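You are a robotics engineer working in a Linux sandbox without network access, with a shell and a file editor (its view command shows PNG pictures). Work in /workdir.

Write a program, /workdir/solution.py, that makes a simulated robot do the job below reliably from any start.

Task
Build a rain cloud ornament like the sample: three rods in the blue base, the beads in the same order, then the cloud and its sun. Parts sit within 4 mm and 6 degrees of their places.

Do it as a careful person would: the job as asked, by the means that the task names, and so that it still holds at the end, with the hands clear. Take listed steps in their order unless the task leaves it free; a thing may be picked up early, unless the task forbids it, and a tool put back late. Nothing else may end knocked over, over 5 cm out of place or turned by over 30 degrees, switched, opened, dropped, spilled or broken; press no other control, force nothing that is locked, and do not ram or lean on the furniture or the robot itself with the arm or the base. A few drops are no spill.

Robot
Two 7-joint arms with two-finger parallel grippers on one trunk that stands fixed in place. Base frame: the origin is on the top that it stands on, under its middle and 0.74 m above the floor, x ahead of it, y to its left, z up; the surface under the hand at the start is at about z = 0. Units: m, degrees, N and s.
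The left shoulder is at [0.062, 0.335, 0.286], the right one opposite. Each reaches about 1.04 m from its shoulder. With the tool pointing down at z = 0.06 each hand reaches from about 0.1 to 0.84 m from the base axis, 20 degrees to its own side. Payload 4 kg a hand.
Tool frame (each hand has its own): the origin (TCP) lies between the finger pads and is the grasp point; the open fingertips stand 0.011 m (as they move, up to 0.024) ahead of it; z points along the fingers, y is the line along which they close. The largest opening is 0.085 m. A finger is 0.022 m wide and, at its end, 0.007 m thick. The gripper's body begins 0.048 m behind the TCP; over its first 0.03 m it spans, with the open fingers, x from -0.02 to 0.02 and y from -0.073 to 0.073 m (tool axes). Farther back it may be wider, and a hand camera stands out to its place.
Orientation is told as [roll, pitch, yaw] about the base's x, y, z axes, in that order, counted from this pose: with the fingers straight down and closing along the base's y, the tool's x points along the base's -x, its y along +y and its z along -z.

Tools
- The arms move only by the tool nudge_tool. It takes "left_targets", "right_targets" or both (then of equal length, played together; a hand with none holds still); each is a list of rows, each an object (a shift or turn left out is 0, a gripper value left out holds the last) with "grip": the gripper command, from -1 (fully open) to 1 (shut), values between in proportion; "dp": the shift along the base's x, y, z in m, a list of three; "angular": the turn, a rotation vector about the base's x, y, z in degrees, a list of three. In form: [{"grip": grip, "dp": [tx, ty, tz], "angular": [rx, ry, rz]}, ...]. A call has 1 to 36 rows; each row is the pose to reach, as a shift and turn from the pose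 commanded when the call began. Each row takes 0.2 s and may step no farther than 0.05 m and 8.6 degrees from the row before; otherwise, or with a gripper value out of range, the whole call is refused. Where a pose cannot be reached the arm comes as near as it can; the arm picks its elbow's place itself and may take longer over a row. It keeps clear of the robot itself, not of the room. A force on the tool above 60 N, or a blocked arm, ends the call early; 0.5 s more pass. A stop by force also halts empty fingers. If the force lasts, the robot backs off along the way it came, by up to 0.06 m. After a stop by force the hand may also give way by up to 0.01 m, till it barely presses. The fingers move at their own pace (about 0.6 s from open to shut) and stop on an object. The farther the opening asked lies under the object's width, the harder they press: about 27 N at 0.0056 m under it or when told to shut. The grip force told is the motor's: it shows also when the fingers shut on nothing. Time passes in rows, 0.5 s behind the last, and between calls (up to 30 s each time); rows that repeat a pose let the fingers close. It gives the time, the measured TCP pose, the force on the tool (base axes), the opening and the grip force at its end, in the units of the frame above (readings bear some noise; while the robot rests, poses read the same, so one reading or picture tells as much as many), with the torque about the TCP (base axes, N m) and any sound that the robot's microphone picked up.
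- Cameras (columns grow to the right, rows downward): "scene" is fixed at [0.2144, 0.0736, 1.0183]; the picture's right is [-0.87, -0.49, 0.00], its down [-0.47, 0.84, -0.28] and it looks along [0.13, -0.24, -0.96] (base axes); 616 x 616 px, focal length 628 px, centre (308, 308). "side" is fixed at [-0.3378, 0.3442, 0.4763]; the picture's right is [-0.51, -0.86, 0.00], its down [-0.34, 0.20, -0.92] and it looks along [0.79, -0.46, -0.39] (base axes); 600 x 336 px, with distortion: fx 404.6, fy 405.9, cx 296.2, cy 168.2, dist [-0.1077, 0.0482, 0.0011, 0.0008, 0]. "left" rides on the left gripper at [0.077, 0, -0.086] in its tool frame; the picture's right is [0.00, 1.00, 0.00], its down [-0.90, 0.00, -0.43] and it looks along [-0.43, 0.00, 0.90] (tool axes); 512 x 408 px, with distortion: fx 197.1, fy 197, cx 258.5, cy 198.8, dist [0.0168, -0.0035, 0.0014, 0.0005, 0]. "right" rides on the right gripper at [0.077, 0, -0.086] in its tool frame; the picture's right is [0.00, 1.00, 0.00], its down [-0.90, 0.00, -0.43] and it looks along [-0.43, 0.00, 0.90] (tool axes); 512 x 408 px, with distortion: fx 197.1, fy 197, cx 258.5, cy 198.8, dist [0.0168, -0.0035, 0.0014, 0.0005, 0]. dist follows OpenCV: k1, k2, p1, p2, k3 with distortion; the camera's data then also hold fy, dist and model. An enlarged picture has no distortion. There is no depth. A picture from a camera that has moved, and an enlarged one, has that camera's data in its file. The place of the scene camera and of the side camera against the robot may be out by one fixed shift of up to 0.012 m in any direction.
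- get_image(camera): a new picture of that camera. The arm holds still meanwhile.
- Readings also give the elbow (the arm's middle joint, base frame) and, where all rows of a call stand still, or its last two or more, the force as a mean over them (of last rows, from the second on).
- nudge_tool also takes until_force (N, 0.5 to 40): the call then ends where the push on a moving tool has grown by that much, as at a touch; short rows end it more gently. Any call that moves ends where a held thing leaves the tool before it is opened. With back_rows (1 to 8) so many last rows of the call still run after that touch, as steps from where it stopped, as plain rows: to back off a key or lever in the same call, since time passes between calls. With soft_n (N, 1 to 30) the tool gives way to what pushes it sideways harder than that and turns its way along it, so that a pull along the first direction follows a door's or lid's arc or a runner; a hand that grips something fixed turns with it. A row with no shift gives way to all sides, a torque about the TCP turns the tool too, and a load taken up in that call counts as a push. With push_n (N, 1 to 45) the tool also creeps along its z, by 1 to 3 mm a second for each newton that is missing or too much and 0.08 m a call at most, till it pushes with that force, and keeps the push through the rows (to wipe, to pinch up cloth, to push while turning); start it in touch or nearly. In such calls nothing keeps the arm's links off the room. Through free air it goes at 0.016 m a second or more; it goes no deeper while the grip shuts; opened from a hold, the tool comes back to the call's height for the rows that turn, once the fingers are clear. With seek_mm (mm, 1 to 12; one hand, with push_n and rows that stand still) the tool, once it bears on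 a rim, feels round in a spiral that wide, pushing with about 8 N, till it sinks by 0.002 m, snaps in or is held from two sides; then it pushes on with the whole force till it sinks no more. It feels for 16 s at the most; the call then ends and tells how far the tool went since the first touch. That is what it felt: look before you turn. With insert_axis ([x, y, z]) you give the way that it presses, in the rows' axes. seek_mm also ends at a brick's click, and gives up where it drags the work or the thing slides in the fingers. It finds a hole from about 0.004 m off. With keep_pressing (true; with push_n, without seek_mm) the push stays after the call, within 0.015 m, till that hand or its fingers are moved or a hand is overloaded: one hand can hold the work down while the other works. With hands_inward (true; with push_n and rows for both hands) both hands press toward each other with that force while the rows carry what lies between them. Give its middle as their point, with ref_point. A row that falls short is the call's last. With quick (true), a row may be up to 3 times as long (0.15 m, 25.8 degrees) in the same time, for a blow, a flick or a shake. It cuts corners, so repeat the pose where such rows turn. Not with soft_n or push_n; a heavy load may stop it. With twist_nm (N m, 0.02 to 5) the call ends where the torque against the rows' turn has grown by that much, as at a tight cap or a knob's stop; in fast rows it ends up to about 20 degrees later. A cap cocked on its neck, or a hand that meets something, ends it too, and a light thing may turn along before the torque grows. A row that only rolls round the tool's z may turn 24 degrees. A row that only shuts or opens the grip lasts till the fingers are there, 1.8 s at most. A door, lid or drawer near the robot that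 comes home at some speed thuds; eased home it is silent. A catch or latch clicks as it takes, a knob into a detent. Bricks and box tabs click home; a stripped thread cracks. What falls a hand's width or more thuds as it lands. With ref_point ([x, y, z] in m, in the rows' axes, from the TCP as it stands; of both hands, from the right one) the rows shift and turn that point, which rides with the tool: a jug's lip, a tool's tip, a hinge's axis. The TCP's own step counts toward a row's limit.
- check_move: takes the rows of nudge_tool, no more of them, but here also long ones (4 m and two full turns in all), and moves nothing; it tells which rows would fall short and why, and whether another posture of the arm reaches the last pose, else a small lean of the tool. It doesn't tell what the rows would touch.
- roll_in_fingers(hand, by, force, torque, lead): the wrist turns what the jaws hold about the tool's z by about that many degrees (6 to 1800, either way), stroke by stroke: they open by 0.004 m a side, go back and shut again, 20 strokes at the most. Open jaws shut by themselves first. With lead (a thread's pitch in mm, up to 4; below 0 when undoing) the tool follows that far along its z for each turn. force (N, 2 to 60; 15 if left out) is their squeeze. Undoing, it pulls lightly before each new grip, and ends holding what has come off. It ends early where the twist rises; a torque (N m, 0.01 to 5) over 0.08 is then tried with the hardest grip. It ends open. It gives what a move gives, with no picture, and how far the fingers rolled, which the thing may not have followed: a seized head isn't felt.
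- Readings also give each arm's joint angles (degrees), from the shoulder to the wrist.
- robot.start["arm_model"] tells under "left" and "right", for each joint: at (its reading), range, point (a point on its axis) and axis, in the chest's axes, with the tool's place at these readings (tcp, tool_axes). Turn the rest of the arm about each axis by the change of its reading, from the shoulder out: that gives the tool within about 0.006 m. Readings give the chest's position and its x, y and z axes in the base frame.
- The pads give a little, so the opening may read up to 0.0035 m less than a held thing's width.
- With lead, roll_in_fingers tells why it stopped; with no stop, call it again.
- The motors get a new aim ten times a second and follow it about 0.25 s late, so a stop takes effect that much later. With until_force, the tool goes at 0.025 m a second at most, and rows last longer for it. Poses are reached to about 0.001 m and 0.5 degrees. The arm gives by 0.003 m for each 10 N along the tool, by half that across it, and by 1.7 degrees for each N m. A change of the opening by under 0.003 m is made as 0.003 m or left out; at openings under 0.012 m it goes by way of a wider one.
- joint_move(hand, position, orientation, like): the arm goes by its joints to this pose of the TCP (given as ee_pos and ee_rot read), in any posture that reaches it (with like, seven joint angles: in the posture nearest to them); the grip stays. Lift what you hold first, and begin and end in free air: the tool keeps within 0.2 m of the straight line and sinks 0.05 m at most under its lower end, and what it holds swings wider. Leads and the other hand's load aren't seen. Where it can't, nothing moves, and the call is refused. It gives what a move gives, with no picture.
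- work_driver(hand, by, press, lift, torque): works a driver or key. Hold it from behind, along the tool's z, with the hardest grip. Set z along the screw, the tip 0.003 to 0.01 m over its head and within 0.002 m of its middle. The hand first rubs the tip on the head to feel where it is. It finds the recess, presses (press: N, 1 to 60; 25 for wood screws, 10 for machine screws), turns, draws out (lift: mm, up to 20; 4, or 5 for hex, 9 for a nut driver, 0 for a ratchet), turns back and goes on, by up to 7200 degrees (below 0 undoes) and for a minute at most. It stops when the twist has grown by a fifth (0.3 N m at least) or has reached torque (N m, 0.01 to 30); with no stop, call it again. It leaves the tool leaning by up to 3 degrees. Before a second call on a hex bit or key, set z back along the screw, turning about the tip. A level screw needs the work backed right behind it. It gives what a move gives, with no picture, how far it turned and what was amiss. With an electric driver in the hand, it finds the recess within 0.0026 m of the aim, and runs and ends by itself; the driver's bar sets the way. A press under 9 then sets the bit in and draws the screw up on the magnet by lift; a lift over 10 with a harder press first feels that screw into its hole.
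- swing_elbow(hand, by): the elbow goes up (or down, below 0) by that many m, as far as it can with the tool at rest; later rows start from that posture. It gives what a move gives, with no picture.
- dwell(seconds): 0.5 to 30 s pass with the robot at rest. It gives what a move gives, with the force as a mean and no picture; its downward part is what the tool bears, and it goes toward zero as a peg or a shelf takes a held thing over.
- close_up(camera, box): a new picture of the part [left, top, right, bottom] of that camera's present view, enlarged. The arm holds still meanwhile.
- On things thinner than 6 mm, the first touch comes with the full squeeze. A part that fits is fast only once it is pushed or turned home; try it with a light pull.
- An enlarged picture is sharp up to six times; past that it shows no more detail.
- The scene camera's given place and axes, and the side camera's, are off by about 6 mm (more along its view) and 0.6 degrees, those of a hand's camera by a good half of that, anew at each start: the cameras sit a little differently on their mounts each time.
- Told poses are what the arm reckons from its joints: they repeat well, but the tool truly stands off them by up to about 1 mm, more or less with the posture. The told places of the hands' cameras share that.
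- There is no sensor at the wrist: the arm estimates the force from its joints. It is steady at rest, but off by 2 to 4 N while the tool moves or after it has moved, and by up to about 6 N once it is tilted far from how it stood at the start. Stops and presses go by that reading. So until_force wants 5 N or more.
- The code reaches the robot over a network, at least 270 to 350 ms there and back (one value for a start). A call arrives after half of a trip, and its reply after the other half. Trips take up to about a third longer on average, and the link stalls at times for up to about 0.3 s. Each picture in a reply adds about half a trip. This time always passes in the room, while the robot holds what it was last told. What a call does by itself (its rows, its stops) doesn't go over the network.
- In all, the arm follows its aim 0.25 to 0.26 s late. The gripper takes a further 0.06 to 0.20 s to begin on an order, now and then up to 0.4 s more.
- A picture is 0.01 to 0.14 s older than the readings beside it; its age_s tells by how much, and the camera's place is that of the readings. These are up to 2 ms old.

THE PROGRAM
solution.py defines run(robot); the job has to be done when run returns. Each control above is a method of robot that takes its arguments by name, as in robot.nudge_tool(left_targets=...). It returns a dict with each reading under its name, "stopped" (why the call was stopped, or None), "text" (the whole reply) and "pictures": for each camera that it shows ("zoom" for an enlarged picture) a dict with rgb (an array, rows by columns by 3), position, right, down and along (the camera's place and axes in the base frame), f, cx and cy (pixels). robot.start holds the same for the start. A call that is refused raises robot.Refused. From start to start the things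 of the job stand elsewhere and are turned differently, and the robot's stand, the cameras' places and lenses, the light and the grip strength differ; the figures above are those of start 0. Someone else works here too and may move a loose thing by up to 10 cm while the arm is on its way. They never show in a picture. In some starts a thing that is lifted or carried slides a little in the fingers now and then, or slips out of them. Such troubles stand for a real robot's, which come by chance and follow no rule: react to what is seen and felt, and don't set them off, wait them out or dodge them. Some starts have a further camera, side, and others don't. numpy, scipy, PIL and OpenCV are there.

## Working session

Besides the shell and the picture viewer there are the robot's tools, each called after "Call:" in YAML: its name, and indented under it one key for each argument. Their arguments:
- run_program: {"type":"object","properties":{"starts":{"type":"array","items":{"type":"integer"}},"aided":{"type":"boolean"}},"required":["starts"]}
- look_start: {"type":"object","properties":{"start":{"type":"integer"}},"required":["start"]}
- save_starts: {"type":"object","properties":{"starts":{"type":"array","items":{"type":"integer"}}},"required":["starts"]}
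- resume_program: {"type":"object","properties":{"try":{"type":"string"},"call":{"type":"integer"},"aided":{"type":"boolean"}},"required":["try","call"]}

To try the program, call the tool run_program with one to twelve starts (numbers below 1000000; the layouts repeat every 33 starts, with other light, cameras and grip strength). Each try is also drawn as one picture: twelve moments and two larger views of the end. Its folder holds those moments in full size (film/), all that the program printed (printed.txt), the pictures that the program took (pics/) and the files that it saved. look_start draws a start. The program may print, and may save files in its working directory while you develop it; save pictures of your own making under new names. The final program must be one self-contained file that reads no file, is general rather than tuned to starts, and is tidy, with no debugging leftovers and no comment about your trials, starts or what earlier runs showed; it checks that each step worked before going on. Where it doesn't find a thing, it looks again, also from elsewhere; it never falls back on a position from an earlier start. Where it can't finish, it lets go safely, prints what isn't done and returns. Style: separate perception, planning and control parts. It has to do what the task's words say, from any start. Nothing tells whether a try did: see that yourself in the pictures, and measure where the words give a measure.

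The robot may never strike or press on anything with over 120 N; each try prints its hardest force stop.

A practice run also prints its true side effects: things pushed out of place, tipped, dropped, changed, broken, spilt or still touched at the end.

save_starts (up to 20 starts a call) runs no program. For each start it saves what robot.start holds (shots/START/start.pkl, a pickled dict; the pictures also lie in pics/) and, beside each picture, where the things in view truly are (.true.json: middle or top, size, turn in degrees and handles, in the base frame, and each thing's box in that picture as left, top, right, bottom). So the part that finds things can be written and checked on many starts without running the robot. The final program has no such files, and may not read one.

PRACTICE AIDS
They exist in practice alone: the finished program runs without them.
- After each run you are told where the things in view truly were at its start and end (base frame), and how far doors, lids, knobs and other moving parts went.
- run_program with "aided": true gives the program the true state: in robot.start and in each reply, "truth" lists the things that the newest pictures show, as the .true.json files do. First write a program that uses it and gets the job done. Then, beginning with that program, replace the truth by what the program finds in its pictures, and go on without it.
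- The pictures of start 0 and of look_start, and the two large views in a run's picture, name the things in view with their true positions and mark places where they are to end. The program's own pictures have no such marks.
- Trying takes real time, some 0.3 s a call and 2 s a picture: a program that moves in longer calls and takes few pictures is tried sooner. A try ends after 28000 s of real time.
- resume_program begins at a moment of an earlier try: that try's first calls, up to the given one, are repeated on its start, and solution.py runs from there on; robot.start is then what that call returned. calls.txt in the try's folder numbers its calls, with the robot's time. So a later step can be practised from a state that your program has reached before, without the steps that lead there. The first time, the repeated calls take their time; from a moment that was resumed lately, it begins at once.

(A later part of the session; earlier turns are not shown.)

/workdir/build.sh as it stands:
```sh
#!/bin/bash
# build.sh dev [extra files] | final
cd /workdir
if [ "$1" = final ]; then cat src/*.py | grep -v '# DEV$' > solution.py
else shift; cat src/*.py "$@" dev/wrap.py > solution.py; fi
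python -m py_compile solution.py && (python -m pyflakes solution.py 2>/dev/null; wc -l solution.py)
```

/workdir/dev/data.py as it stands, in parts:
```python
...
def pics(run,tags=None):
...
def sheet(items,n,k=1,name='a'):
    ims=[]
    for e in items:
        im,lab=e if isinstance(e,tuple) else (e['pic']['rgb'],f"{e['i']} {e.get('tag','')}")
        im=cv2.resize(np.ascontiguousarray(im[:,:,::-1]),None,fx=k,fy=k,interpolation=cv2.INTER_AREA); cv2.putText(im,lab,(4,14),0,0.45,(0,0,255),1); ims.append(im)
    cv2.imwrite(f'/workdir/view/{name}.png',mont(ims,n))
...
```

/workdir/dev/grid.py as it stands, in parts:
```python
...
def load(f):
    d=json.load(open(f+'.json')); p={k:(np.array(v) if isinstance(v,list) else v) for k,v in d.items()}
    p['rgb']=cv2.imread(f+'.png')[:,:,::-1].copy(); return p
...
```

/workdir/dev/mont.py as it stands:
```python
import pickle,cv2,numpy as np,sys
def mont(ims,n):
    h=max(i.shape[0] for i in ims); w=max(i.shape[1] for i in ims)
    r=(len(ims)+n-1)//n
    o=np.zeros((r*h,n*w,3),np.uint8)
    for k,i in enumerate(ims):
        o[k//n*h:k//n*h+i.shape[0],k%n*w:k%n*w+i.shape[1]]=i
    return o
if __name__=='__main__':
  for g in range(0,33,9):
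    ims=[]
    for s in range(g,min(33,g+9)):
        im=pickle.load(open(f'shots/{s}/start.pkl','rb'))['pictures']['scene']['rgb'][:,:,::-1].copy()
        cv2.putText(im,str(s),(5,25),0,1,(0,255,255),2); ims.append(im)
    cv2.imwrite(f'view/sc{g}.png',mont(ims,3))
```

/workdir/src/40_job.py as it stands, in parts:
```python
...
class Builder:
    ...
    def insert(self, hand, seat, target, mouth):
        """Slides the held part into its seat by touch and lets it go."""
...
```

```bash
cd /workdir && sed -n 1,270p src/40_job.py
```

```text
# ======================================================================================
# The job
# ======================================================================================

LEEWAYS = (0.0, 0.03, 0.07, 0.12)  # how far the hand may overhang the open table where it has to


def outline_points(kind, pose):
    return place(pose, SHAPES[kind].edges[::3, 0])


class Lookout:
    """Takes the hands' cameras to where they can tell what the scene doesn't know yet."""

    # High postures (inward pan, stoop, bend, nod, roll): a first round, then views from elsewhere.
    ROUND = [(45, -5, 85, 5), (90, -5, 85, 5), (-10, -5, 85, 12)]
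    ELSEWHERE = [(20, 15, 70, 5), (60, 15, 70, 5), (-50, -5, 85, 10), (90, -5, 85, 0, 70), (90, -5, 85, 0, -70),
                 (0, 10, 75, 0, 90), (0, 10, 75, 0, -90), (45, 25, 65, 0, 90), (45, 25, 65, 0, -90)]

    def __init__(self, arms):
        self.arms, self.hands, self.scene = arms, arms.hands, arms.scene

    def missing(self):
        known = self.scene.things + [hand.load for hand in self.hands if hand.load]
        return [kind for kind, count in Scene.COUNTS.items() if sum(thing.kind == kind for thing in known) < count]

    def first_survey(self):
        for hand in self.hands:
            seated = self._calibrate(hand)
            self.arms.draw_in(hand)
            if not (self._calibrate(hand) or seated):
                raise Setback(f"the {hand.name} camera doesn't see its fingers")
        for hand in self.hands:
            views = hand.panorama()
            hand.camera.cast = colour_cast(views)
            self.scan(hand, views)
        for hand in self.hands:
            for form in self.ROUND[1:]:
                self._scan_from(hand, form)

    @staticmethod
    def _calibrate(hand):
        return hand.opening > WIDE_OPEN - MM and calibrate(hand.view_of(outline_points("fingers", hand.pose), 8 * MM))

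    def search(self, needed):
        """Looks from one place after another until nothing is missing, or at least nothing needed."""
        for forms, sought in ((self.ROUND, Scene.COUNTS), (self.ELSEWHERE, needed)):
            for hand, form in itertools.product(sorted(self.hands, key=lambda h: h.pose[2, 3]), forms):
                if any(kind in sought for kind in self.missing()):
                    self._scan_from(hand, form)

    def _scan_from(self, hand, form):
        joints = high_posture(hand.arm, *form)
        if self.arms.space(hand).gaps(joints)[0] > 0.015:
            with contextlib.suppress(Setback):
                self.arms.go(hand, joints)
                self.scan(hand, hand.panorama())

    def scan(self, hand, views):
        """Adds the missing things that these views suggest and that an enlarged view confirms."""
        self.scene.widen(open_table(views))
        for kind in self.missing():
            if kind in Scene.PATCHES:
                self._scan_large(hand, views, kind)
        if self.scene.one("holder") and {"rod", "sun"} & set(self.missing()):
            self._scan_holder(hand, views)
        if "bead" in self.missing():
            self._scan_beads(hand, views)
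        note('scan', hand.name, 'missing', self.missing(), len(self.scene.all('bead')), things=[(t.kind, t.pose, t.colour, t.seat) for t in self.scene.things], open=self.scene.open_points)  # DEV

    def _scan_large(self, hand, views, kind):
        for rough in self.scene.large_spots(kind, views)[:2]:
            view = hand.view_of(outline_points(kind, rough.pose), 0.015)
            match = locate(SHAPES[kind], [rough.pose, rough.pose @ turn(z=180)], [view], RESTING, 6 * MM, 1.5 * MM)
            note('  large', kind, round(rough.quality, 2), round(match.quality, 2), view.frames(outline_points(kind, match.pose)).mean().round(2), fit=(kind, match.pose))  # DEV
            if match.quality > 0.55 and view.frames(outline_points(kind, match.pose)).mean() > 0.6:
                self.scene.add(Thing(kind, match.pose))
                self.scene.update(self.scene.one(kind), match.pose)
                return

    def _scan_holder(self, hand, views):
        holder = self.scene.one("holder")
        if not any(view.frames(holder.middle) for view in views):
            return
        places = [("rod", "rod tip", holder.pose @ rod) for rod in RODS_IN_HOLDER]
        places.append(("sun", "sun head", holder.pose @ SUN_IN_HOLDER))
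        view = hand.view_of(np.vstack([outline_points(part, pose) for _, part, pose in places]), 0.015)
        for kind, part, pose in places:
            if kind in self.missing() and all(length((known.pose - pose)[:3, 3]) > 0.02 for known in self.scene.all(kind)):
                match = locate(SHAPES[part], [pose], [view], Freedom((4, 4, 1), (1, 1, 2)), 6 * MM, 0.7 * MM)
                note('  in holder', kind, round(match.quality, 2), match.count, fit=(part, match.pose))  # DEV
                if match.quality > 0.4:
                    self.scene.add(Thing(kind, pose))

    def _scan_beads(self, hand, views):
        enlarged = []
        for spot in self.scene.round_spots(views)[:14]:
            if not any(self.scene.in_sight(spot, view) for view in views):
                continue
            view = next((view for view in enlarged if view.frames(spot, 45)), None)
            if view is None:
                view = hand.view_of(spot, 0.06)
                enlarged = enlarged[-2:] + [view]
            match = locate_bead(spot, self.scene.floor(spot), [view], 6 * MM, MM)
            bead = Thing("bead", match.pose, bead_colour(match.pose, [view]))
            note('  bead', bead.colour, round(match.quality, 2), bead.middle * 1000, round(bead.lean), fit=('bead', match.pose))  # DEV
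            if match.quality > 0.55 and self.scene.in_sight(bead.middle, view):
                self.scene.add(bead)

    def look_at(self, point, distance, azimuths, slant):
        """Brings an empty hand's camera to face a point; gives that hand."""
        options = [(*plan_look(self.arms.space(hand), hand.posture(), point, distance, azimuths, slant), hand)
                   for hand in self.hands if not hand.load]
        _, joints, hand = min(options, key=lambda option: option[0])
        if joints is None:
            raise Setback("there is no place to look from")
        self.arms.go(hand, joints)
        return hand

    def side_views(self, pose, points, distance, sides=(-90, 90)):
        """Yields views of points from either long side of a pose, from one slant after another."""
        for slant, side in itertools.product((50, 35, 62), sides):
            with contextlib.suppress(Setback):
                hand = self.look_at(points.mean(axis=0), distance, [bearing(pose[:3, 0]) + side], slant)
                yield hand.view_of(points, 0.015)

    @staticmethod
    def near_side_first(pose):
        return (-90, 90) if pose[:3, 1] @ pose[:3, 3] > 0 else (90, -90)

    def read_sample(self):
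        """The sample's bead colours, rod by rod from the bottom up, and the side of its lettering."""
        sample = self.scene.one("sample")
        for view in self.side_views(sample.pose, outline_points("sample", sample.pose), 0.3, self.near_side_first(sample.pose)):
            match = locate(SHAPES["sample"], [sample.pose, sample.pose @ turn(z=180)], [view], RESTING, 8 * MM, MM)
            base = match.pose @ BASE_IN_SAMPLE
            order = [[bead_colour(base @ bead_seat(rod, level), [view]) for level in range(3)] for rod in range(3)]
            front = lettered_side(base, [view])
            at_hand = [bead.colour for bead in self.scene.all("bead")]
            plausible = all(sum(order, []).count(colour) >= min(at_hand.count(colour), 3) for colour in at_hand)
            note('sample', round(match.quality, 2), order, front, plausible, fit=('sample', match.pose))  # DEV
            if match.quality > 0.5 and front and plausible:
                sample.pose = match.pose
                return order, front
        raise Setback("the sample could not be read")

    def orient_base(self, front):
        """Turns the base's frame so that its lettering is on the same side as the sample's."""
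        base = self.scene.one("base")
        for view in self.side_views(base.pose, outline_points("base", base.pose), 0.27, self.near_side_first(base.pose)):
            self.measure(base, view)
            side = lettered_side(base.pose, [view])
            note('base side', side, bearing(base.pose[:3, 0]))  # DEV
            if side:
                self.scene.update(base, base.pose @ turn(z=0 if side == front else 180))
                return
        raise Setback("the base's lettering could not be seen")

    def measure(self, thing, view):
        """Corrects a thing's pose from a close view; forgets the thing if it is no longer there."""
        if thing.kind == "bead":
            match = locate_bead(thing.middle, self.scene.floor(thing.middle), [view], 9 * MM, MM)
            thing.colour = bead_colour(match.pose, [view])
        elif thing.kind in ("rod", "sun"):
            shape = SHAPES["rod tip" if thing.kind == "rod" else "sun head"]
            match = locate(shape, [thing.pose], [view], Freedom((9, 9, 0.5), (0.3, 0.3, 3)), 8 * MM, 0.5 * MM)
        else:
            flips = (0, 180) if thing.kind == "cloud" else (0,)
            guesses = [thing.pose @ turn(z=flip + yaw) for flip in flips for yaw in (0, -1.5, 1.5)]
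            match = locate(SHAPES[thing.kind], guesses, [view], RESTING, 8 * MM, MM)
        note('measure', thing, round(match.quality, 2), match.count, (match.pose - thing.pose)[:3, 3] * 1000, 'z', round(match.pose[2, 3] * 1000, 1), 'lean', round(Thing('bead', match.pose).lean), fit=(thing.kind, match.pose))  # DEV
        if match.quality < 0.42:
            self.scene.things.remove(thing)
            raise Setback(f"the {thing} is not where it was")
        self.scene.update(thing, match.pose)

    def check_around(self, hand, centre):
        """Corrects the poses of the things near one; forgets those that are no longer there."""
        near = [thing for thing in self.scene.all("bead", "board", "cloud", "base", "holder")
                if thing is not centre and thing.seat is None
                and length(outline_points(thing.kind, thing.pose)[:, :2] - centre.middle[:2]).min() < 0.08]
        if not near:
            return
        view = hand.view_of(np.vstack([outline_points(thing.kind, thing.pose) for thing in near]), 0.01)
        for thing in near:
            if view.shows(outline_points(thing.kind, thing.pose)).mean() < 0.4:
                continue
            match = locate(SHAPES[thing.kind], [thing.pose], [view], Freedom((5, 5, 0.3), (0.1, 0.1, 2)), 4 * MM, MM)
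            note('  near', thing, round(match.quality, 2), match.count, (match.pose - thing.pose)[:3, 3] * 1000, fit=(thing.kind, match.pose))  # DEV
            if match.quality > 0.5:
                self.scene.update(thing, match.pose)
            elif match.quality < 0.2 and self.scene.in_sight(thing.middle, view, [thing]):
                self.scene.things.remove(thing)
                raise Setback(f"the {thing} is not where it was")

    def measure_load(self, hand):
        view = hand.view_of(outline_points(hand.load.kind, hand.pose @ hand.load.pose), 0.012)
        match = locate_held(hand.load, view)
        note('held', hand.load, round(match.quality, 2), match.count, (match.pose - hand.load.pose)[:3, 3] * 1000, turn_between(hand.load.pose, match.pose), 'w', hand.opening, fit=(hand.load.kind, view.tool @ match.pose), prior=hand.load.pose)  # DEV
        if match.quality > 0.4:
            hand.load.pose = match.pose

    def measure_mouth(self, hand, seat):
        """The displacement of what a part goes into or onto from where the base alone would have it."""
        base = self.scene.one("base")
        self.measure(base, hand.view_of(outline_points("base", base.pose), 0.012))
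        if seat.kind == "rod":
            return np.eye(4)
        if seat.kind == "sun":
            cloud = base.pose @ CLOUD_SEAT
            view = hand.view_of(place(cloud, SLOT), 0.035)
            match = locate(SHAPES["cloud"], [cloud], [view], Freedom((4, 4, 0.4), (0.5, 0.3, 2)), 4 * MM, 0.4 * MM)
            note('mouth cloud', round(match.quality, 2), match.count, (inverse(cloud) @ match.pose)[:3, 3] * 1000, turn_between(cloud, match.pose), fit=('cloud', match.pose))  # DEV
            if match.quality < 0.35:
                raise Setback("the cloud's slot is not to be seen")
            return match.pose @ inverse(cloud)
        rods = [rod.pose for rod in self.scene.fitted()
                if rod.kind == "rod" and (seat.kind == "cloud" or abs(rod.seat[0, 3] - seat.pose[0, 3]) < MM)]
        tips = np.array([place(rod, (0, 0, ROD_LENGTH)) for rod in rods])
        view = hand.view_of(tips, 0.015)
        matches = [locate(SHAPES["rod tip"], [rod], [view], Freedom((3, 3, 0.1), (0.5, 0.5, 0.1)), 3 * MM, 0.3 * MM)
                   for rod in rods]
        offsets = [place(match.pose, (0, 0, ROD_LENGTH)) - tip for match, tip in zip(matches, tips) if match.quality > 0.35]
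        for match in matches: note('mouth rod', round(match.quality, 2), match.count, np.array(offsets).ravel() * 1000, fit=('rod tip', match.pose))  # DEV
        return shift(*(np.min(offsets, axis=0) + np.max(offsets, axis=0)) / 2) if offsets else np.eye(4)

    def shows_seated(self, seat, view):
        """Whether a view shows a part of the right kind and colour in a seat."""
        pose = self.scene.one("base").pose @ seat.pose
        shape = SHAPES[{"rod": "rod tip", "sun": "sun head"}.get(seat.kind, seat.kind)]
        match = locate(shape, [pose], [view], Freedom((2, 2, 2), (2, 2, 2)), 4 * MM, 0.6 * MM)
        middle = shape.edges[:, 0].mean(axis=0)
        note('seated?', seat, round(match.quality, 2), match.count, (place(match.pose, middle) - place(pose, middle)) * 1000, turn_between(pose, match.pose), fit=(seat.kind, match.pose))  # DEV
        return (match.quality > 0.42 and length(place(match.pose, middle) - place(pose, middle)) < 4 * MM
                and length(turn_between(pose, match.pose)) < 6
                and (seat.kind != "bead" or bead_colour(match.pose, [view]) == seat.colour))

    def inspect(self, seats):
        """Those of some seats that are seen to be filled, from at most two side views."""
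        base, filled = self.scene.one("base"), []
        points = np.vstack([outline_points("base", base.pose)] + [outline_points(s.kind, base.pose @ s.pose) for s in seats])
        for view in itertools.islice(self.side_views(base.pose, points, 0.27, self.near_side_first(base.pose)), 2):
            self.measure(base, view)
            filled += [seat for seat in seats if seat not in filled and self.shows_seated(seat, view)]
            if len(filled) == len(seats):
                break
        return filled


class Builder:
    """Puts the ornament together, part by part."""

    ATTEMPTS = 8
    # Where the hand waits (mm back and aside) so that its camera sees past the held part.
    PEEKS = {"rod": (10, 0), "bead": (18, 0), "cloud": (40, 22), "sun": (15, 20)}

    def __init__(self, robot):
        self.hands = [Hand(robot, name) for name in ("left", "right")]
        around = [circle(*hand.arm.shoulder[:2], 0.14, 16) for hand in self.hands]
        around += [circle(*hand.pose[:2, 3], 0.05, 16) for hand in self.hands]
        self.scene = Scene(MAST_SOLIDS, np.vstack(around))
        self.arms = Arms(self.hands, self.scene)
        self.lookout = Lookout(self.arms)
        self.front = self.oriented_base = self.origin = None

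    def build(self):
        """Does the job; gives a list of what is not done."""
        try:
```

```bash
cd /workdir && sed -n 270,510p src/40_job.py
```

```text
        try:
            self.lookout.first_survey()
            self.lookout.search(Scene.COUNTS)
            if not self.scene.one("sample"):
                raise Setback("the sample was not found")
            order, self.front = self.lookout.read_sample()
        except Setback as setback:
            return [f"the whole ornament ({setback})"]
        seats = plan_seats(order)
        for number, seat in enumerate(seats):
            trouble = self.fill(seat)
            if trouble:
                return [f"{seat} ({trouble})", *map(str, seats[number + 1:])]
        try:
            filled = self.lookout.inspect(seats)
        except Setback as setback:
            return [f"the last check ({setback})"]
        return [f"{seat} (not seen in its place)" for seat in seats if seat not in filled]

    def stand_clear(self):
        for hand in self.hands:
            if hand.load:
                self.put_back(hand)
            self.arms.withdraw(hand, 0.3)

    def fill(self, seat):
        """Brings a part to its seat, whatever goes wrong on the way; else gives the last setback."""
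        trouble, unsure = None, False
        for _ in range(self.ATTEMPTS):
            try:
                self.take_stock(seat, trouble is not None)
                hand = next((hand for hand in self.hands if hand.load), None)
                if unsure and not hand and self.lookout.inspect([seat]):
                    return self.record(seat)
                unsure = False
                hand = hand or self.fetch(seat)
                target, mouth = self.line_up(hand, seat)
                unsure = True
                self.insert(hand, seat, target, mouth)
                view = hand.view_of(outline_points(seat.kind, target), 0.05 if seat.kind == "bead" else 0.01)
                if self.lookout.shows_seated(seat, view):
                    return self.record(seat)
                raise Setback(f"the {seat} is not seen in its place")
            except Setback as setback:
                note('SETBACK', setback)  # DEV
                trouble = setback
                self.recover()
        return trouble

    def record(self, seat):
        self.scene.add(Thing(seat.kind, self.scene.one("base").pose @ seat.pose, seat.colour, seat.pose))

    def recover(self):
        for hand in self.hands:
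            if hand.load and not self.holding(hand):
                hand.load = None
            if hand.pose[2, 3] < 0.2:
                self.arms.withdraw(hand, 0.22)

    def take_stock(self, seat, troubled):
        if troubled:
            self.lookout.search(["base"] + [seat.kind] * (not self.scene.loose(seat.kind, seat.colour)))
        base = self.scene.one("base")
        if not base:
            raise Setback("the base was not found")
        if base is not self.oriented_base:
            self.lookout.orient_base(self.front)
            self.oriented_base = base

    @staticmethod
    def holding(hand):
        return hand.opening > {"bead": 17, "cloud": 11}.get(hand.load.kind, 3) * MM

    def choose(self, things, goals, hands, leeways=LEEWAYS):
        """The hand and the transfer that bring one of these things to a goal best, or None."""
        for leeway in leeways:
            options = [(hand, plan_transfer(hand.arm, self.arms.room(hand, [thing], leeway), thing, goals, hand.posture()))
                       for hand in hands for thing in things]
            options = [(hand, plan) for hand, plan in options if plan]
            if options:
                return min(options, key=lambda option: option[1].cost + 2 * option[0].pose[2, 3])
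        return None

    def fetch(self, seat):
        """Takes a part for a seat in a way that lets it be put there; gives the hand that holds it."""
        for _ in range(5):
            parts = self.scene.loose(seat.kind, seat.colour)
            if not parts:
                raise Setback(f"no {seat} was found")
            goals = seat.goals(self.scene.one("base").pose)
            choice = self.choose([part for part in parts if part.kind != "bead" or part.lean < 30], goals, self.hands)
            if not choice:
                self.rearrange(parts)
            elif self.take(*choice, goals):
                return choice[0]
        raise Setback(f"no {seat} can be taken")

    def rearrange(self, parts):
        """Stands one of these beads on a free spot, or else a bead that is in the way."""
        def distance(bead):
            return min(length(bead.middle - part.middle) for part in parts)

        for bead in sorted(self.scene.loose("bead"), key=distance):
            goals = standing_goals(free_spots(self.scene.room([bead]), [hand.arm for hand in self.hands], 4))
            choice = distance(bead) < 0.16 and self.choose([bead], goals, self.hands)
            if choice:
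                if self.take(*choice, goals):
                    self.set_down(choice[0], goals)
                return
        raise Setback(f"the {parts[0]} is out of the hands' reach")

    def take(self, hand, plan, goals):
        """Looks at a thing from close by and picks it up; tells whether the plan still held."""
        thing, colour, upright = plan.thing, plan.thing.colour, plan.thing.lean < 30
        for _ in range(3):
            note('PLAN', thing, hand.name, round(plan.cost, 1), 'slant', round(angle_between(plan.pick[:3, 2], -UP)), 'open', plan.opening, thing.middle * 1000)  # DEV
            hand.grip(plan.opening)
            self.arms.go_to(hand, raised(plan.pick, PICK_RISE))
            self.lookout.check_around(hand, thing)
            self.lookout.measure(thing, hand.view_of(outline_points(thing.kind, thing.pose), 0.014))
            choice = self.choose([thing], goals, [hand])
            if not choice or thing.colour != colour or (thing.lean < 30) != upright:
                return False
            plan = choice[1]
            if length(turn_between(hand.aim, plan.pick)) < 8:
                break
        above = raised(plan.pick, PICK_RISE)
        if length(turn_between(hand.aim, above)) >= 8:
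            self.arms.go_to(hand, above)
        approach = straight_line(hand.aim, above) + straight_line(above, raised(plan.pick, 0.036), 0.02)
        if not (hand.follow(approach, plan.opening) and hand.feel(plan.pick, 4 * MM)):
            if hand.pose[2, 3] - plan.pick[2, 3] > 2.5 * MM:
                self.scene.things.remove(thing)
                raise Setback(f"the fingers met something on their way to the {thing}")
            hand.move(raised(hand.aim, MM))
        hand.grip(0.0)
        self.scene.things.remove(thing)
        note('grip', hand.opening, (hand.pose - plan.pick)[:3, 3] * 1000)  # DEV
        if abs(hand.opening - plan.hold.width + MM) > 3 * MM:
            hand.grip(plan.opening)
            raise Setback(f"the fingers did not close on the {thing}")
        hand.load, self.origin = Thing(thing.kind, plan.hold.pose, thing.colour), plan.pick @ plan.hold.pose
        if not hand.move(above, 0.02) or not self.holding(hand):
            raise Setback(f"the {thing} did not come along")
        return True

    def plan_release(self, hand, goals):
        """The pose at which the held thing is best let go."""
        hold = Hold(hand.load.pose, hand.opening, 0.0)
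        for leeway in LEEWAYS:
            target = plan_put(hand.arm, self.arms.room(hand, leeway=leeway), hold, goals, hand.posture())[1]
            if target is not None:
                return target
        return None

    def let_go(self, hand, rise):
        hand.grip(hand.opening + RELEASE_GAP)
        hand.load = None
        hand.move(raised(hand.aim, rise))

    def set_down(self, hand, goals):
        """Stands the held thing on the table and looks at how it came to rest."""
        target = self.plan_release(hand, goals)
        thing = Thing(hand.load.kind, self.origin if target is None else target, hand.load.colour)
        tool = thing.pose @ inverse(hand.load.pose)
        self.arms.go_to(hand, raised(tool, PICK_RISE))
        if hand.move(raised(tool, 0.036)):
            hand.feel(tool, 3 * MM)
        self.let_go(hand, PICK_RISE)
        self.scene.add(thing)
        self.lookout.measure(thing, hand.view_of(outline_points(thing.kind, thing.pose), 0.014))

    def put_back(self, hand):
        with contextlib.suppress(Setback):
            self.set_down(hand, [])

    def peek(self, hand, seat, target):
        """The tool pose over a seat from which the camera sees both the part and where it goes."""
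        seated = self.scene.one("base").pose @ seat.pose
        over = raised(target, seated[2, 3] - target[2, 3] + seat.entry + Seat.HOVER) @ inverse(hand.load.pose)
        aside = unit(over[:3, 1] * (1, 1, 0))
        back, sideways = np.multiply(self.PEEKS[seat.kind], MM)
        poses = [shift(*(share * back * np.cross(aside, UP) + side * sideways * aside)) @ over
                 for share in (1, 0.5, 0) for side in (1, -1)]
        joints = hand.arm.joints(poses)
        gaps = self.arms.space(hand, leeway=0.005).gaps(joints)
        scores = np.minimum(gaps, 8 * MM) + np.minimum(hand.arm.slack(joints) + 2, 0)
        return poses[scores.argmax()]

    def line_up(self, hand, seat):
        """Holds the part over its seat and measures both; gives its pose to be and the mouth's offset."""
        base = self.scene.one("base")
        for attempt in range(4):
            target = self.plan_release(hand, seat.goals(base.pose))
            if target is None:
                self.put_back(hand)
                raise Setback(f"the {seat} can't be brought to its place as it is held")
            pose = self.peek(hand, seat, target)
            if attempt and length(turn_between(hand.aim, pose)) < 8 or attempt == 3:
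                return target, mouth
            self.arms.go_to(hand, pose)
            if not self.holding(hand):
                raise Setback(f"the {seat} slipped out")
            mouth = self.lookout.measure_mouth(hand, seat)
            self.lookout.measure_load(hand)

    def insert(self, hand, seat, target, mouth):
        """Slides the held part into its seat by touch and lets it go."""
        lift = target[2, 3] - (self.scene.one("base").pose @ seat.pose)[2, 3]
        grasp = inverse(hand.load.pose)
        entry = mouth @ raised(target, seat.entry - lift) @ grasp
        home = (mouth @ target if seat.kind == "sun" else target) @ grasp
        over = raised(entry, max(hand.aim[2, 3] - entry[2, 3], 8 * MM))
        start = raised(hand.aim, over[2, 3] - hand.aim[2, 3])
        free = (hand.follow([start] + straight_line(start, over, 0.015) + [over] + straight_line(over, raised(entry, 5 * MM)))
                and hand.feel(raised(entry, -6 * MM), 1.5 * MM))
        if free and entry[2, 3] - home[2, 3] > 0.02:
            free = hand.feel(raised(home, 5 * MM), 5 * MM)
        if free:
            free = hand.feel(raised(home, 0.0 if seat.kind == "bead" else -6 * MM), 1.5 * MM)
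        depth = entry[2, 3] - hand.pose[2, 3]
        note('insert', seat, 'lift', round(lift * 1000), 'depth', round(depth * 1000, 1), 'short', round((hand.pose[2, 3] - home[2, 3]) * 1000, 1), free)  # DEV
        if not self.holding(hand):
            self.let_go(hand, depth + 0.05)
            return
        if depth < min(0.6 * seat.entry, 0.015) or free and seat.kind != "bead":
            hand.move(raised(hand.aim, max(depth, 0) + Seat.HOVER))
            raise Setback(f"the {seat} did not go in")
        self.let_go(hand, max(depth + Seat.HOVER, 0.055))


def run(robot):
    builder = Builder(robot)
    try:
        left = builder.build()
    finally:
        builder.stand_clear()
    print("Not done: " + ", ".join(left) if left else "The ornament is built.")
```

View /workdir/start0/pics/000_side.png

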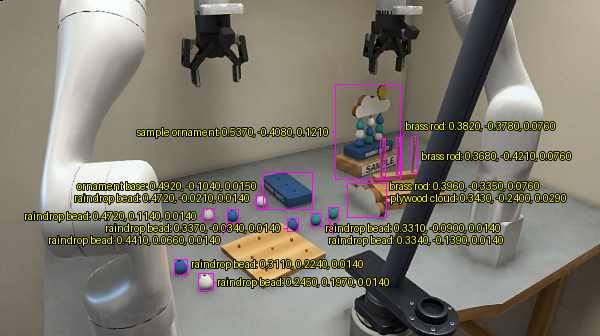

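```bash
cd /workdir && ls runs && ls view | head -50 && python - <<'E'
import sys; sys.path.insert(0,'dev')
from data import *
for r in sorted(glob.glob('runs/007*')):
    p=pics(os.path.basename(r))
    print(r,[(e['i'],e.get('tag')) for e in p if 'rod' in str(e.get('tag'))][:12])
E
```

```text
003_start0
004_start0
005_start0
006_start0
006_start19
006_start25
006_start27
006_start8
006_start9
007_start0
007_start10
007_start13
007_start20
007_start21
007_start22
007_start23
007_start8
a.png
b.png
sc0.png
sc18.png
sc27.png
sc9.png
runs/007_start0 [(60, 'pre_rod'), (67, 'stage_rod'), (68, 'wide_rod'), (78, 'post_rod'), (82, 'pre_rod'), (88, 'stage_rod'), (89, 'wide_rod'), (99, 'post_rod'), (104, 'pre_rod'), (111, 'stage_rod'), (112, 'wide_rod'), (122, 'post_rod')]
runs/007_start10 [(62, 'pre_rod'), (68, 'stage_rod'), (69, 'wide_rod'), (79, 'post_rod')]
runs/007_start13 [(59, 'pre_rod'), (65, 'stage_rod'), (66, 'wide_rod'), (76, 'post_rod'), (81, 'pre_rod')]
runs/007_start20 [(58, 'pre_rod'), (65, 'stage_rod'), (66, 'wide_rod'), (76, 'post_rod'), (79, 'pre_rod'), (86, 'stage_rod'), (87, 'wide_rod'), (97, 'post_rod'), (100, 'pre_rod'), (106, 'stage_rod'), (107, 'wide_rod'), (117, 'post_rod')]
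runs/007_start21 [(60, 'pre_rod'), (72, 'pre_rod'), (78, 'stage_rod'), (79, 'wide_rod'), (89, 'post_rod'), (93, 'pre_rod'), (99, 'stage_rod'), (100, 'wide_rod'), (110, 'post_rod'), (114, 'pre_rod'), (120, 'stage_rod'), (121, 'wide_rod')]
runs/007_start22 [(63, 'pre_rod'), (69, 'stage_rod'), (70, 'wide_rod'), (80, 'post_rod'), (83, 'pre_rod'), (89, 'stage_rod'), (90, 'wide_rod'), (100, 'post_rod'), (106, 'pre_rod'), (112, 'stage_rod'), (113, 'wide_rod'), (123, 'post_rod')]
runs/007_start23 [(60, 'pre_rod')]
runs/007_start8 [(57, 'pre_rod'), (63, 'stage_rod'), (64, 'wide_rod'), (74, 'post_rod'), (77, 'pre_rod'), (83, 'stage_rod'), (84, 'wide_rod'), (94, 'post_rod'), (98, 'pre_rod'), (104, 'stage_rod'), (105, 'wide_rod'), (115, 'post_rod')]
```

```bash
cd /workdir && python - <<'E'
import sys; sys.path.insert(0,'dev')
from data import *
it=pics('007_start0',[67,68])+pics('007_start21',[78,79])+pics('007_start22',[89,90])
sheet(it,2,0.8)
E
```

```text
(no output)
```

View /workdir/view/a.png

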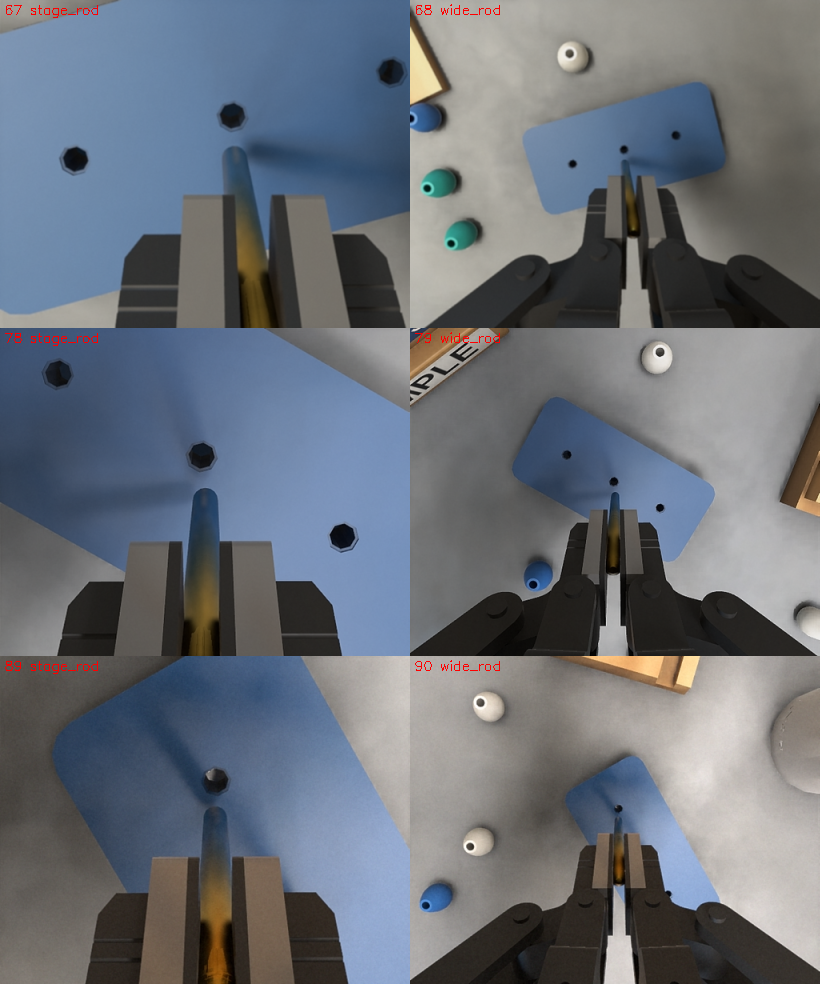

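```bash
cd /workdir && python - <<'E'
import re
p='src/40_job.py'; s=open(p).read()
s=s.replace("        if match.quality > 0.4:\n            hand.load.pose = match.pose","        if match.quality > 0.4 and hand.load.kind != 'rod':\n            hand.load.pose = match.pose")
open(p,'w').write(s)
E
./build.sh dev
```

```text
1837 solution.py
```

Call:
run_program:
  starts: [0,8]
  aided: true

```text
start 0: the program ran to its end; ended at 806 s after 452 calls; force stops 0; side effects: none; picture: runs/008_start0/film.png
truly, at the start (base frame, m): ornament base middle [0.492, -0.104, 0.015], turned 179.0 degrees; raindrop bead middle [0.311, 0.224, 0.014], turned -46.0 degrees; raindrop bead middle [0.472, 0.114, 0.014], turned -140.0 degrees; raindrop bead middle [0.331, -0.09, 0.014], turned -35.0 degrees; raindrop bead middle [0.334, -0.139, 0.014], turned -23.0 degrees; raindrop bead middle [0.337, -0.034, 0.014], turned -111.0 degrees; raindrop bead middle [0.472, -0.021, 0.014], turned 106.0 degrees; raindrop bead middle [0.245, 0.197, 0.014], turned 158.0 degrees; raindrop bead middle [0.189, -0.23, 0.014], turned 30.0 degrees; raindrop bead middle [0.441, 0.066, 0.014], turned 120.0 degrees; brass rod middle [0.396, -0.335, 0.076], turned -108.0 degrees; brass rod middle [0.382, -0.378, 0.076], turned -108.0 degrees; brass rod middle [0.368, -0.421, 0.076], turned -108.0 degrees; plywood cloud middle [0.343, -0.24, 0.029], turned -5.0 degrees; plywood sun middle [0.319, -0.426, 0.039], turned -108.0 degrees; sample ornament middle [0.537, -0.408, 0.121], turned -82.0 degrees
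truly, at the end (base frame, m): ornament base middle [0.492, -0.104, 0.015], turned 179.0 degrees; raindrop bead middle [0.534, -0.104, 0.044], turned -110.0 degrees; raindrop bead middle [0.492, -0.103, 0.098], turned -154.0 degrees; raindrop bead middle [0.492, -0.104, 0.044], turned -68.0 degrees; raindrop bead middle [0.534, -0.103, 0.098], turned -83.0 degrees; raindrop bead middle [0.451, -0.103, 0.098], turned 151.0 degrees; raindrop bead middle [0.45, -0.103, 0.044], turned 48.0 degrees; raindrop bead middle [0.534, -0.104, 0.071], turned 109.0 degrees; raindrop bead middle [0.45, -0.103, 0.071], turned 90.0 degrees; raindrop bead middle [0.492, -0.103, 0.071], turned 89.0 degrees; brass rod middle [0.492, -0.103, 0.072], turned -59.0 degrees; brass rod middle [0.534, -0.104, 0.072], turned -45.0 degrees; brass rod middle [0.45, -0.103, 0.072], turned -60.0 degrees; plywood cloud middle [0.491, -0.103, 0.151], turned 179.0 degrees; plywood sun middle [0.451, -0.102, 0.172], turned 179.0 degrees; sample ornament middle [0.537, -0.408, 0.121], turned -82.0 degrees
Not done: rod (not seen in its place), rod (not seen in its place), rod (not seen in its place), teal bead (not seen in its place), blue bead (not seen in its place), blue bead (not seen in its place), white bead (not seen in its place), white bead (not seen in its place)

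start 8: the program ran to its end; ended at 464 s after 266 calls; force stops 0; side effects: none; picture: runs/008_start8/film.png
truly, at the start (base frame, m): ornament base middle [0.312, -0.082, 0.015], turned -93.0 degrees; raindrop bead middle [0.219, -0.058, 0.014], turned 58.0 degrees; raindrop bead middle [0.415, -0.011, 0.014], turned 84.0 degrees; raindrop bead middle [0.42, 0.102, 0.014], turned -4.0 degrees; raindrop bead middle [0.346, 0.142, 0.014], turned -103.0 degrees; raindrop bead middle [0.227, -0.172, 0.014], turned -42.0 degrees; raindrop bead middle [0.402, 0.177, 0.014], turned 164.0 degrees; raindrop bead middle [0.307, 0.277, 0.014], turned -99.0 degrees; raindrop bead middle [0.254, 0.163, 0.026], turned 76.0 degrees; raindrop bead middle [0.199, -0.111, 0.014], turned -39.0 degrees; brass rod middle [0.345, -0.288, 0.076], turned -86.0 degrees; brass rod middle [0.348, -0.333, 0.076], turned -86.0 degrees; brass rod middle [0.352, -0.378, 0.076], turned -86.0 degrees; plywood cloud middle [0.465, -0.122, 0.029], turned 34.0 degrees; plywood sun middle [0.308, -0.401, 0.039], turned -86.0 degrees; sample ornament middle [0.551, -0.355, 0.121], turned -70.0 degrees
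truly, at the end (base frame, m): ornament base middle [0.312, -0.083, 0.015], turned -93.0 degrees; raindrop bead middle [0.219, -0.058, 0.014], turned 58.0 degrees; raindrop bead middle [0.312, -0.083, 0.098], turned 66.0 degrees; raindrop bead middle [0.312, -0.082, 0.044], turned 1.0 degrees; raindrop bead middle [0.315, -0.039, 0.098], turned -54.0 degrees; raindrop bead middle [0.311, -0.083, 0.071], turned -24.0 degrees; raindrop bead middle [0.315, -0.041, 0.071], turned 121.0 degrees; raindrop bead middle [0.309, -0.125, 0.044], turned 174.0 degrees; raindrop bead middle [0.254, 0.163, 0.026], turned 76.0 degrees; raindrop bead middle [0.315, -0.041, 0.044], turned -41.0 degrees; brass rod middle [0.312, -0.083, 0.072], turned -79.0 degrees; brass rod middle [0.315, -0.04, 0.072], turned -78.0 degrees; brass rod middle [0.309, -0.125, 0.072], turned -33.0 degrees; plywood cloud middle [0.465, -0.122, 0.029], turned 34.0 degrees; plywood sun middle [0.308, -0.401, 0.039], turned -86.0 degrees; rod holder middle [0.299, -0.346, 0.02], turned -86.0 degrees
Not done: teal bead (the teal bead is out of the hands' reach), blue bead, cloud, sun
```

```bash
cd /workdir && cut -c1-150 runs/008_start0/notes.txt | head -150
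```

```text
[16 t=32 cpu=3]   large board 0.95 0.95 1.0
[17 t=32 cpu=4]   bead blue 0.93 [311.7 223.8  12.3] 0
[18 t=32 cpu=4]   bead teal 0.9 [331.1 -90.6  12.4] 1
[19 t=32 cpu=4]   bead blue 0.92 [441.5  65.4  12.3] 0
[19 t=32 cpu=4]   bead white 0.69 [245.6 197.   12.3] 0
[19 t=32 cpu=4]   bead white 0.89 [472.7 113.3  12.3] 0
[19 t=32 cpu=4]   bead blue 0.89 [337.5 -33.9  12.6] 1
[19 t=32 cpu=4]   bead teal 0.89 [ 333.9 -139.7   12.3] 1
[20 t=32 cpu=5]   bead white 0.79 [472.5 -21.9  12.4] 0
[21 t=32 cpu=5]   bead teal 0.89 [ 188.5 -230.4   12.1] 0
[22 t=32 cpu=5]   bead white 0.32 [389.4 772.1  12. ] 102
[22 t=32 cpu=5] scan left missing ['sample', 'base', 'holder', 'cloud', 'sun', 'rod'] 9
[25 t=32 cpu=5]   large sample 0.54 0.76 0.54
[26 t=32 cpu=6]   large base 0.75 0.96 1.0
[27 t=32 cpu=6]   large holder 0.9 0.93 1.0
[28 t=32 cpu=7]   large cloud 0.58 0.82 1.0
[29 t=32 cpu=7]   in holder rod 0.88 38
[29 t=32 cpu=7]   in holder rod 0.88 38
[29 t=32 cpu=7]   in holder rod 0.88 38
[29 t=32 cpu=7]   in holder sun 0.54 197
[29 t=32 cpu=7] scan right missing ['sample'] 9
[32 t=51 cpu=7] scan left missing ['sample'] 9
[35 t=58 cpu=8] scan left missing ['sample'] 9
[38 t=64 cpu=8] scan right missing ['sample'] 9
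[42 t=71 cpu=9]   large sample 0.79 0.77 1.0
[42 t=71 cpu=9] scan right missing [] 9
[44 t=79 cpu=9] sample 0.79 [['blue', 'white', 'teal'], ['teal', 'blue', 'white'], ['white', 'teal', 'blue']] -1 True
[46 t=84 cpu=9] measure base 0.96 190 [-2.8  1.  -1.6] z 0.1 lean 0
[46 t=84 cpu=9] base side -1 179.34901783959873
[46 t=84 cpu=10] PLAN rod right 1.1 slant 0 open 0.022 [ 396.9 -334.6   77.6]
[49 t=91 cpu=10]   near holder 0.89 279 [-0.2 -0.4 -0.4]
[50 t=91 cpu=10] measure rod 0.85 36 [-0.4 -0.9 -0.2] z 11.5 lean 0
[53 t=98 cpu=10] grip 0.0056 [ 0.3  0.3 -0.1]
[57 t=106 cpu=10] measure base 0.92 132 [ 1.6 -0.1  0.4] z 0.5 lean 0
[58 t=106 cpu=10] held rod 0.81 100 [-2.  -0.1  5.6] [0.2 1.7 0. ] w 0.0056
[62 t=116 cpu=10] stopped nudge_tool stopped in row 8 (right hand): the force on the tool changed by as much as was asked; the commanded pose now lies
[62 t=116 cpu=10] insert rod lift 0 depth 23.2 short 0.8 False
[65 t=119 cpu=10] seated? rod 0.85 36 [-1.1 -0.4 -0.1] [ 0.1  0.  -0. ]
[65 t=119 cpu=10] PLAN rod right 1.0 slant 0 open 0.022 [ 383.  -377.4   77.6]
[69 t=124 cpu=10]   near holder 0.89 271 [-0.4 -0.5  0. ]
[70 t=124 cpu=10] measure rod 0.87 35 [-1.  -0.9 -0.1] z 11.5 lean 0
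[73 t=131 cpu=10] grip 0.0056 [-0.1  0.5 -0.7]
[77 t=137 cpu=10] measure base 0.76 144 [ 0.  -0.2 -0.1] z 0.4 lean 0
[78 t=137 cpu=10] held rod 0.81 102 [-0.7 -0.1  4. ] [ 0.1  1.4 -0. ] w 0.0056
[82 t=146 cpu=10] stopped nudge_tool stopped in row 8 (right hand): the force on the tool changed by as much as was asked; the commanded pose now lies
[82 t=146 cpu=10] insert rod lift 0 depth 23.6 short 0.4 False
[85 t=149 cpu=10] seated? rod 0.85 35 [-0.1 -0.5  0.5] [ 0.5 -0.5  0. ]
[85 t=149 cpu=10] PLAN rod right 0.9 slant 0 open 0.022 [ 369.2 -420.3   77.6]
[90 t=157 cpu=10]   near holder 0.92 256 [0.1 0.6 0.1]
[91 t=157 cpu=10] measure rod 0.79 36 [-0.7 -0.6  0.1] z 11.6 lean 0
[94 t=164 cpu=10] grip 0.006 [ 0.1 -0.5 -0.7]
[98 t=170 cpu=10] measure base 0.81 154 [-0.3  0.   0.1] z 0.5 lean 0
[99 t=170 cpu=11] held rod 0.82 106 [-1.9 -0.   6.1] [0.1 2.2 0. ] w 0.006
[103 t=179 cpu=11] stopped nudge_tool stopped in row 8 (right hand): the force on the tool changed by as much as was asked; the commanded pose now lie
[103 t=179 cpu=11] insert rod lift 0 depth 23.5 short 0.5 False
[106 t=182 cpu=11] seated? rod 0.83 36 [ 0.7  1.4 -0.4] [-0.1 -0.5 -0. ]
[106 t=182 cpu=11] PLAN teal bead right 3.9 slant 12 open 0.041 [331.1 -90.6  12.4]
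[111 t=190 cpu=11]   near board 0.92 67 [0.5 2.1 0.4]
[111 t=190 cpu=11]   near blue bead 0.81 76 [ 0.3  1.1 -0. ]
[111 t=190 cpu=11]   near teal bead 0.6 63 [ 0.1  1.4 -0.1]
[112 t=190 cpu=12] measure teal bead 0.9 75 [ 0.   1.2 -0.7] z -0.9 lean 1
[115 t=197 cpu=12] grip 0.0244 [ 0.7 -0.   0.9]
[120 t=204 cpu=12] measure base 0.81 154 [ 0.3 -0.2 -0.3] z 0.2 lean 0
[121 t=204 cpu=12] mouth rod 0.85 36 [-0.4 -0.1 -0. ]
[122 t=204 cpu=12] held teal bead 0.88 74 [-1.   0.1  0.5] [ 0.7 -0.3  4.3] w 0.0244
[126 t=215 cpu=12] insert teal bead lift 48 depth 59.3 short 0.7 True
[129 t=218 cpu=12] seated? teal bead 0.49 73 [ 0.4 -0.1  0.2] [-0.  -0.8 -0.1]
[129 t=218 cpu=13] PLAN blue bead right 2.2 slant 0 open 0.041 [441.5  65.4  12.3]
[134 t=226 cpu=13]   near white bead 0.91 68 [-0.4  1.2  0.3]
[135 t=226 cpu=13] measure blue bead 0.92 73 [-0.4  1.2 -0.3] z -0.4 lean 1
[138 t=233 cpu=13] grip 0.0232 [-0.  -0.4  0. ]
[142 t=238 cpu=13] measure base 0.78 138 [-0.3  0.2  0.1] z 0.4 lean 0
[143 t=238 cpu=13] mouth rod 0.86 39 [ 1.5  0.3 -0. ]
[144 t=238 cpu=13] held blue bead 0.81 68 [-2.1  0.4 -0.9] [-2.8 -1.4 -0.6] w 0.0232
[148 t=248 cpu=13] insert blue bead lift 30 depth 51.2 short -0.2 True
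[151 t=251 cpu=13] seated? blue bead 0.64 78 [ 0.6  0.4 -1.1] [ 0.6 -0.5  0.2]
[151 t=251 cpu=14] PLAN white bead right 1.2 slant 0 open 0.041 [472.3 114.5  12.6]
[155 t=256 cpu=14] measure white bead 0.88 73 [-0.1  0.4  0.4] z 0.6 lean 1
[158 t=263 cpu=14] grip 0.0248 [ 0.5 -0.7 -0.6]
[162 t=268 cpu=14] measure base 0.77 138 [0.1 0.2 0.2] z 0.5 lean 0
[163 t=268 cpu=14] mouth rod 0.84 39 [ 0.7  0.4 -0. ]
[164 t=268 cpu=14] held white bead 0.86 73 [-0.6  0.1 -0.1] [-0.3  0.4  2.1] w 0.0248
[168 t=279 cpu=14] insert white bead lift 0 depth 53.8 short 0.2 True
[171 t=281 cpu=14] seated? white bead 0.64 73 [-0.   1.1  0.7] [ 0.1 -0.6 -0.1]
[171 t=281 cpu=15] PLAN blue bead right 3.6 slant 12 open 0.041 [311.7 223.8  12.3]
[176 t=288 cpu=15] measure blue bead 0.82 68 [-0.8  0.9 -0.5] z -0.7 lean 1
[179 t=295 cpu=15] grip 0.0232 [0.1 0.2 0.6]
[183 t=301 cpu=15] measure base 0.68 126 [-0.1 -0.4  0.3] z 0.9 lean 0
[184 t=301 cpu=15] mouth rod 0.88 39 [-0.8 -0.4  0. ]
[185 t=301 cpu=15] held blue bead 0.74 72 [-1.1 -0.  -0.6] [ 0.3 -0.8 -1.9] w 0.0232
[189 t=312 cpu=16] insert blue bead lift 48 depth 60.3 short -0.3 True
[192 t=314 cpu=16] seated? blue bead 0.68 68 [ 0.5  0.2 -0.3] [ 0.1 -0.9 -0.1]
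[192 t=314 cpu=16] PLAN white bead right 2.4 slant 0 open 0.041 [245.6 197.   12.3]
[196 t=322 cpu=16]   near board 0.88 90 [-1.5 -0.1  0.1]
[197 t=322 cpu=16] measure white bead 0.74 74 [-1.   1.6  0.6] z 0.4 lean 1
[200 t=328 cpu=17] grip 0.0248 [ 0.6 -0.9 -0. ]
[204 t=334 cpu=17] measure base 0.69 148 [ 0.3  0.6 -0.1] z 0.8 lean 0
[205 t=334 cpu=17] mouth rod 0.84 39 [ 0.4 -0.3 -0. ]
[206 t=334 cpu=17] held white bead 0.83 73 [-0.7 -0.   0.5] [0.4 0.3 4.5] w 0.0248
[210 t=345 cpu=17] insert white bead lift 30 depth 51.2 short -0.2 True
[213 t=347 cpu=17] seated? white bead 0.58 77 [-0.5  0.2  1. ] [ 0.3 -0.4  0.1]
[213 t=347 cpu=17] PLAN teal bead right 2.3 slant 11 open 0.041 [ 334.  -138.4   12.2]
[218 t=355 cpu=17] measure teal bead 0.87 75 [-0.  -0.4 -0.2] z -0.5 lean 1
[221 t=362 cpu=17] grip 0.0244 [0.3 0.2 0.5]
[226 t=370 cpu=18] measure base 0.68 170 [ 0.1 -0.2 -0.5] z 0.3 lean 0
[227 t=370 cpu=18] mouth rod 0.84 36 [-0.5  0.  -0. ]
[228 t=370 cpu=18] held teal bead 0.88 74 [-0.9  0.1  0.1] [-0.1 -0.5  3.3] w 0.0244
[232 t=380 cpu=18] insert teal bead lift 0 depth 53.5 short 0.5 True
[235 t=383 cpu=18] seated? teal bead 0.64 75 [-0.3  0.4 -0.6] [ 0.1  0.4 -0.2]
[235 t=383 cpu=18] PLAN white bead right 4.1 slant 12 open 0.041 [472.5 -21.9  12.4]
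[240 t=391 cpu=18]   near base 0.75 167 [-1.  -0.2 -0.5]
[241 t=391 cpu=18] measure white bead 0.87 75 [-0.6  1.3 -0.3] z -0.4 lean 0
[244 t=398 cpu=19] grip 0.0248 [ 0.3 -0.1  0.3]
[248 t=405 cpu=19] measure base 0.7 117 [ 1.2 -0.3  0.9] z 0.7 lean 0
[249 t=405 cpu=19] mouth rod 0.85 36 [-0.5 -0.2 -0. ]
[250 t=405 cpu=19] held white bead 0.87 75 [-0.7 -0.  -0.1] [ 0.9 -0.2  1.2] w 0.0248
[254 t=415 cpu=19] insert white bead lift 48 depth 59.8 short 0.2 True
[257 t=418 cpu=19] seated? white bead 0.37 74 [-0.1 -0.  -0.5] [-0.6 -0.7  0.1]
[257 t=418 cpu=19] SETBACK the white bead is not seen in its place
[262 t=422 cpu=19]   bead white 0.38 [ 395.5 -314.1   53.2] 105
[262 t=422 cpu=19] scan right missing ['bead'] 8
[265 t=428 cpu=20] scan right missing ['bead'] 8
[269 t=434 cpu=20]   bead white 0.49 [ 369.2 -428.7   53.4] 101
[270 t=434 cpu=20]   bead blue 0.34 [ 553.4 -129.2   42.6] 111
[271 t=434 cpu=20]   bead white 0.26 [ 377.2 -278.9   12. ] 102
[271 t=434 cpu=20]   bead white 0.49 [ 401.4 -329.1   53.4] 101
[271 t=434 cpu=20]   bead white 0.44 [ 364.7 -455.7   38.3] 100
[271 t=434 cpu=20] scan right missing ['bead'] 8
[275 t=442 cpu=21]   bead blue 0.41 [418.1 501.8  12. ] 102
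[275 t=442 cpu=21] scan left missing ['bead'] 8
[278 t=448 cpu=21] scan left missing ['bead'] 8
[282 t=454 cpu=22]   bead white 0.42 [559.6 470.1  12. ] 104
[282 t=454 cpu=22] scan left missing ['bead'] 8
[285 t=459 cpu=22] scan left missing ['bead'] 8
[289 t=463 cpu=23]   bead blue 0.25 [ 547.1 -125.7   42.5] 108
[289 t=463 cpu=23] scan left missing ['bead'] 8
[292 t=470 cpu=23] scan left missing ['bead'] 8
[295 t=480 cpu=24] scan left missing ['bead'] 8
[298 t=490 cpu=24] scan left missing ['bead'] 8
[303 t=503 cpu=24]   bead white 0.33 [-72.7 416.2  12. ] 101
[304 t=503 cpu=24]   bead white 0.36 [413.3 472.   12. ] 98
[305 t=503 cpu=25]   bead white 0.38 [546.1 471.5  11.9] 103
[305 t=503 cpu=25]   bead white 0.32 [387.9 471.9  11.9] 94
[305 t=503 cpu=25] scan left missing ['bead'] 8
[309 t=517 cpu=25] scan left missing ['bead'] 8
[314 t=530 cpu=26]   bead blue 0.28 [ 432.1 -118.9   42.7] 111
[314 t=530 cpu=26] scan left missing ['bead'] 8
[319 t=540 cpu=26]   bead white 0.48 [ 404.6 -318.3   53.4] 105
[319 t=540 cpu=26] scan right missing ['bead'] 8
[323 t=544 cpu=26]   bead white 0.22 [-201.9  166.4   12. ] 105
```

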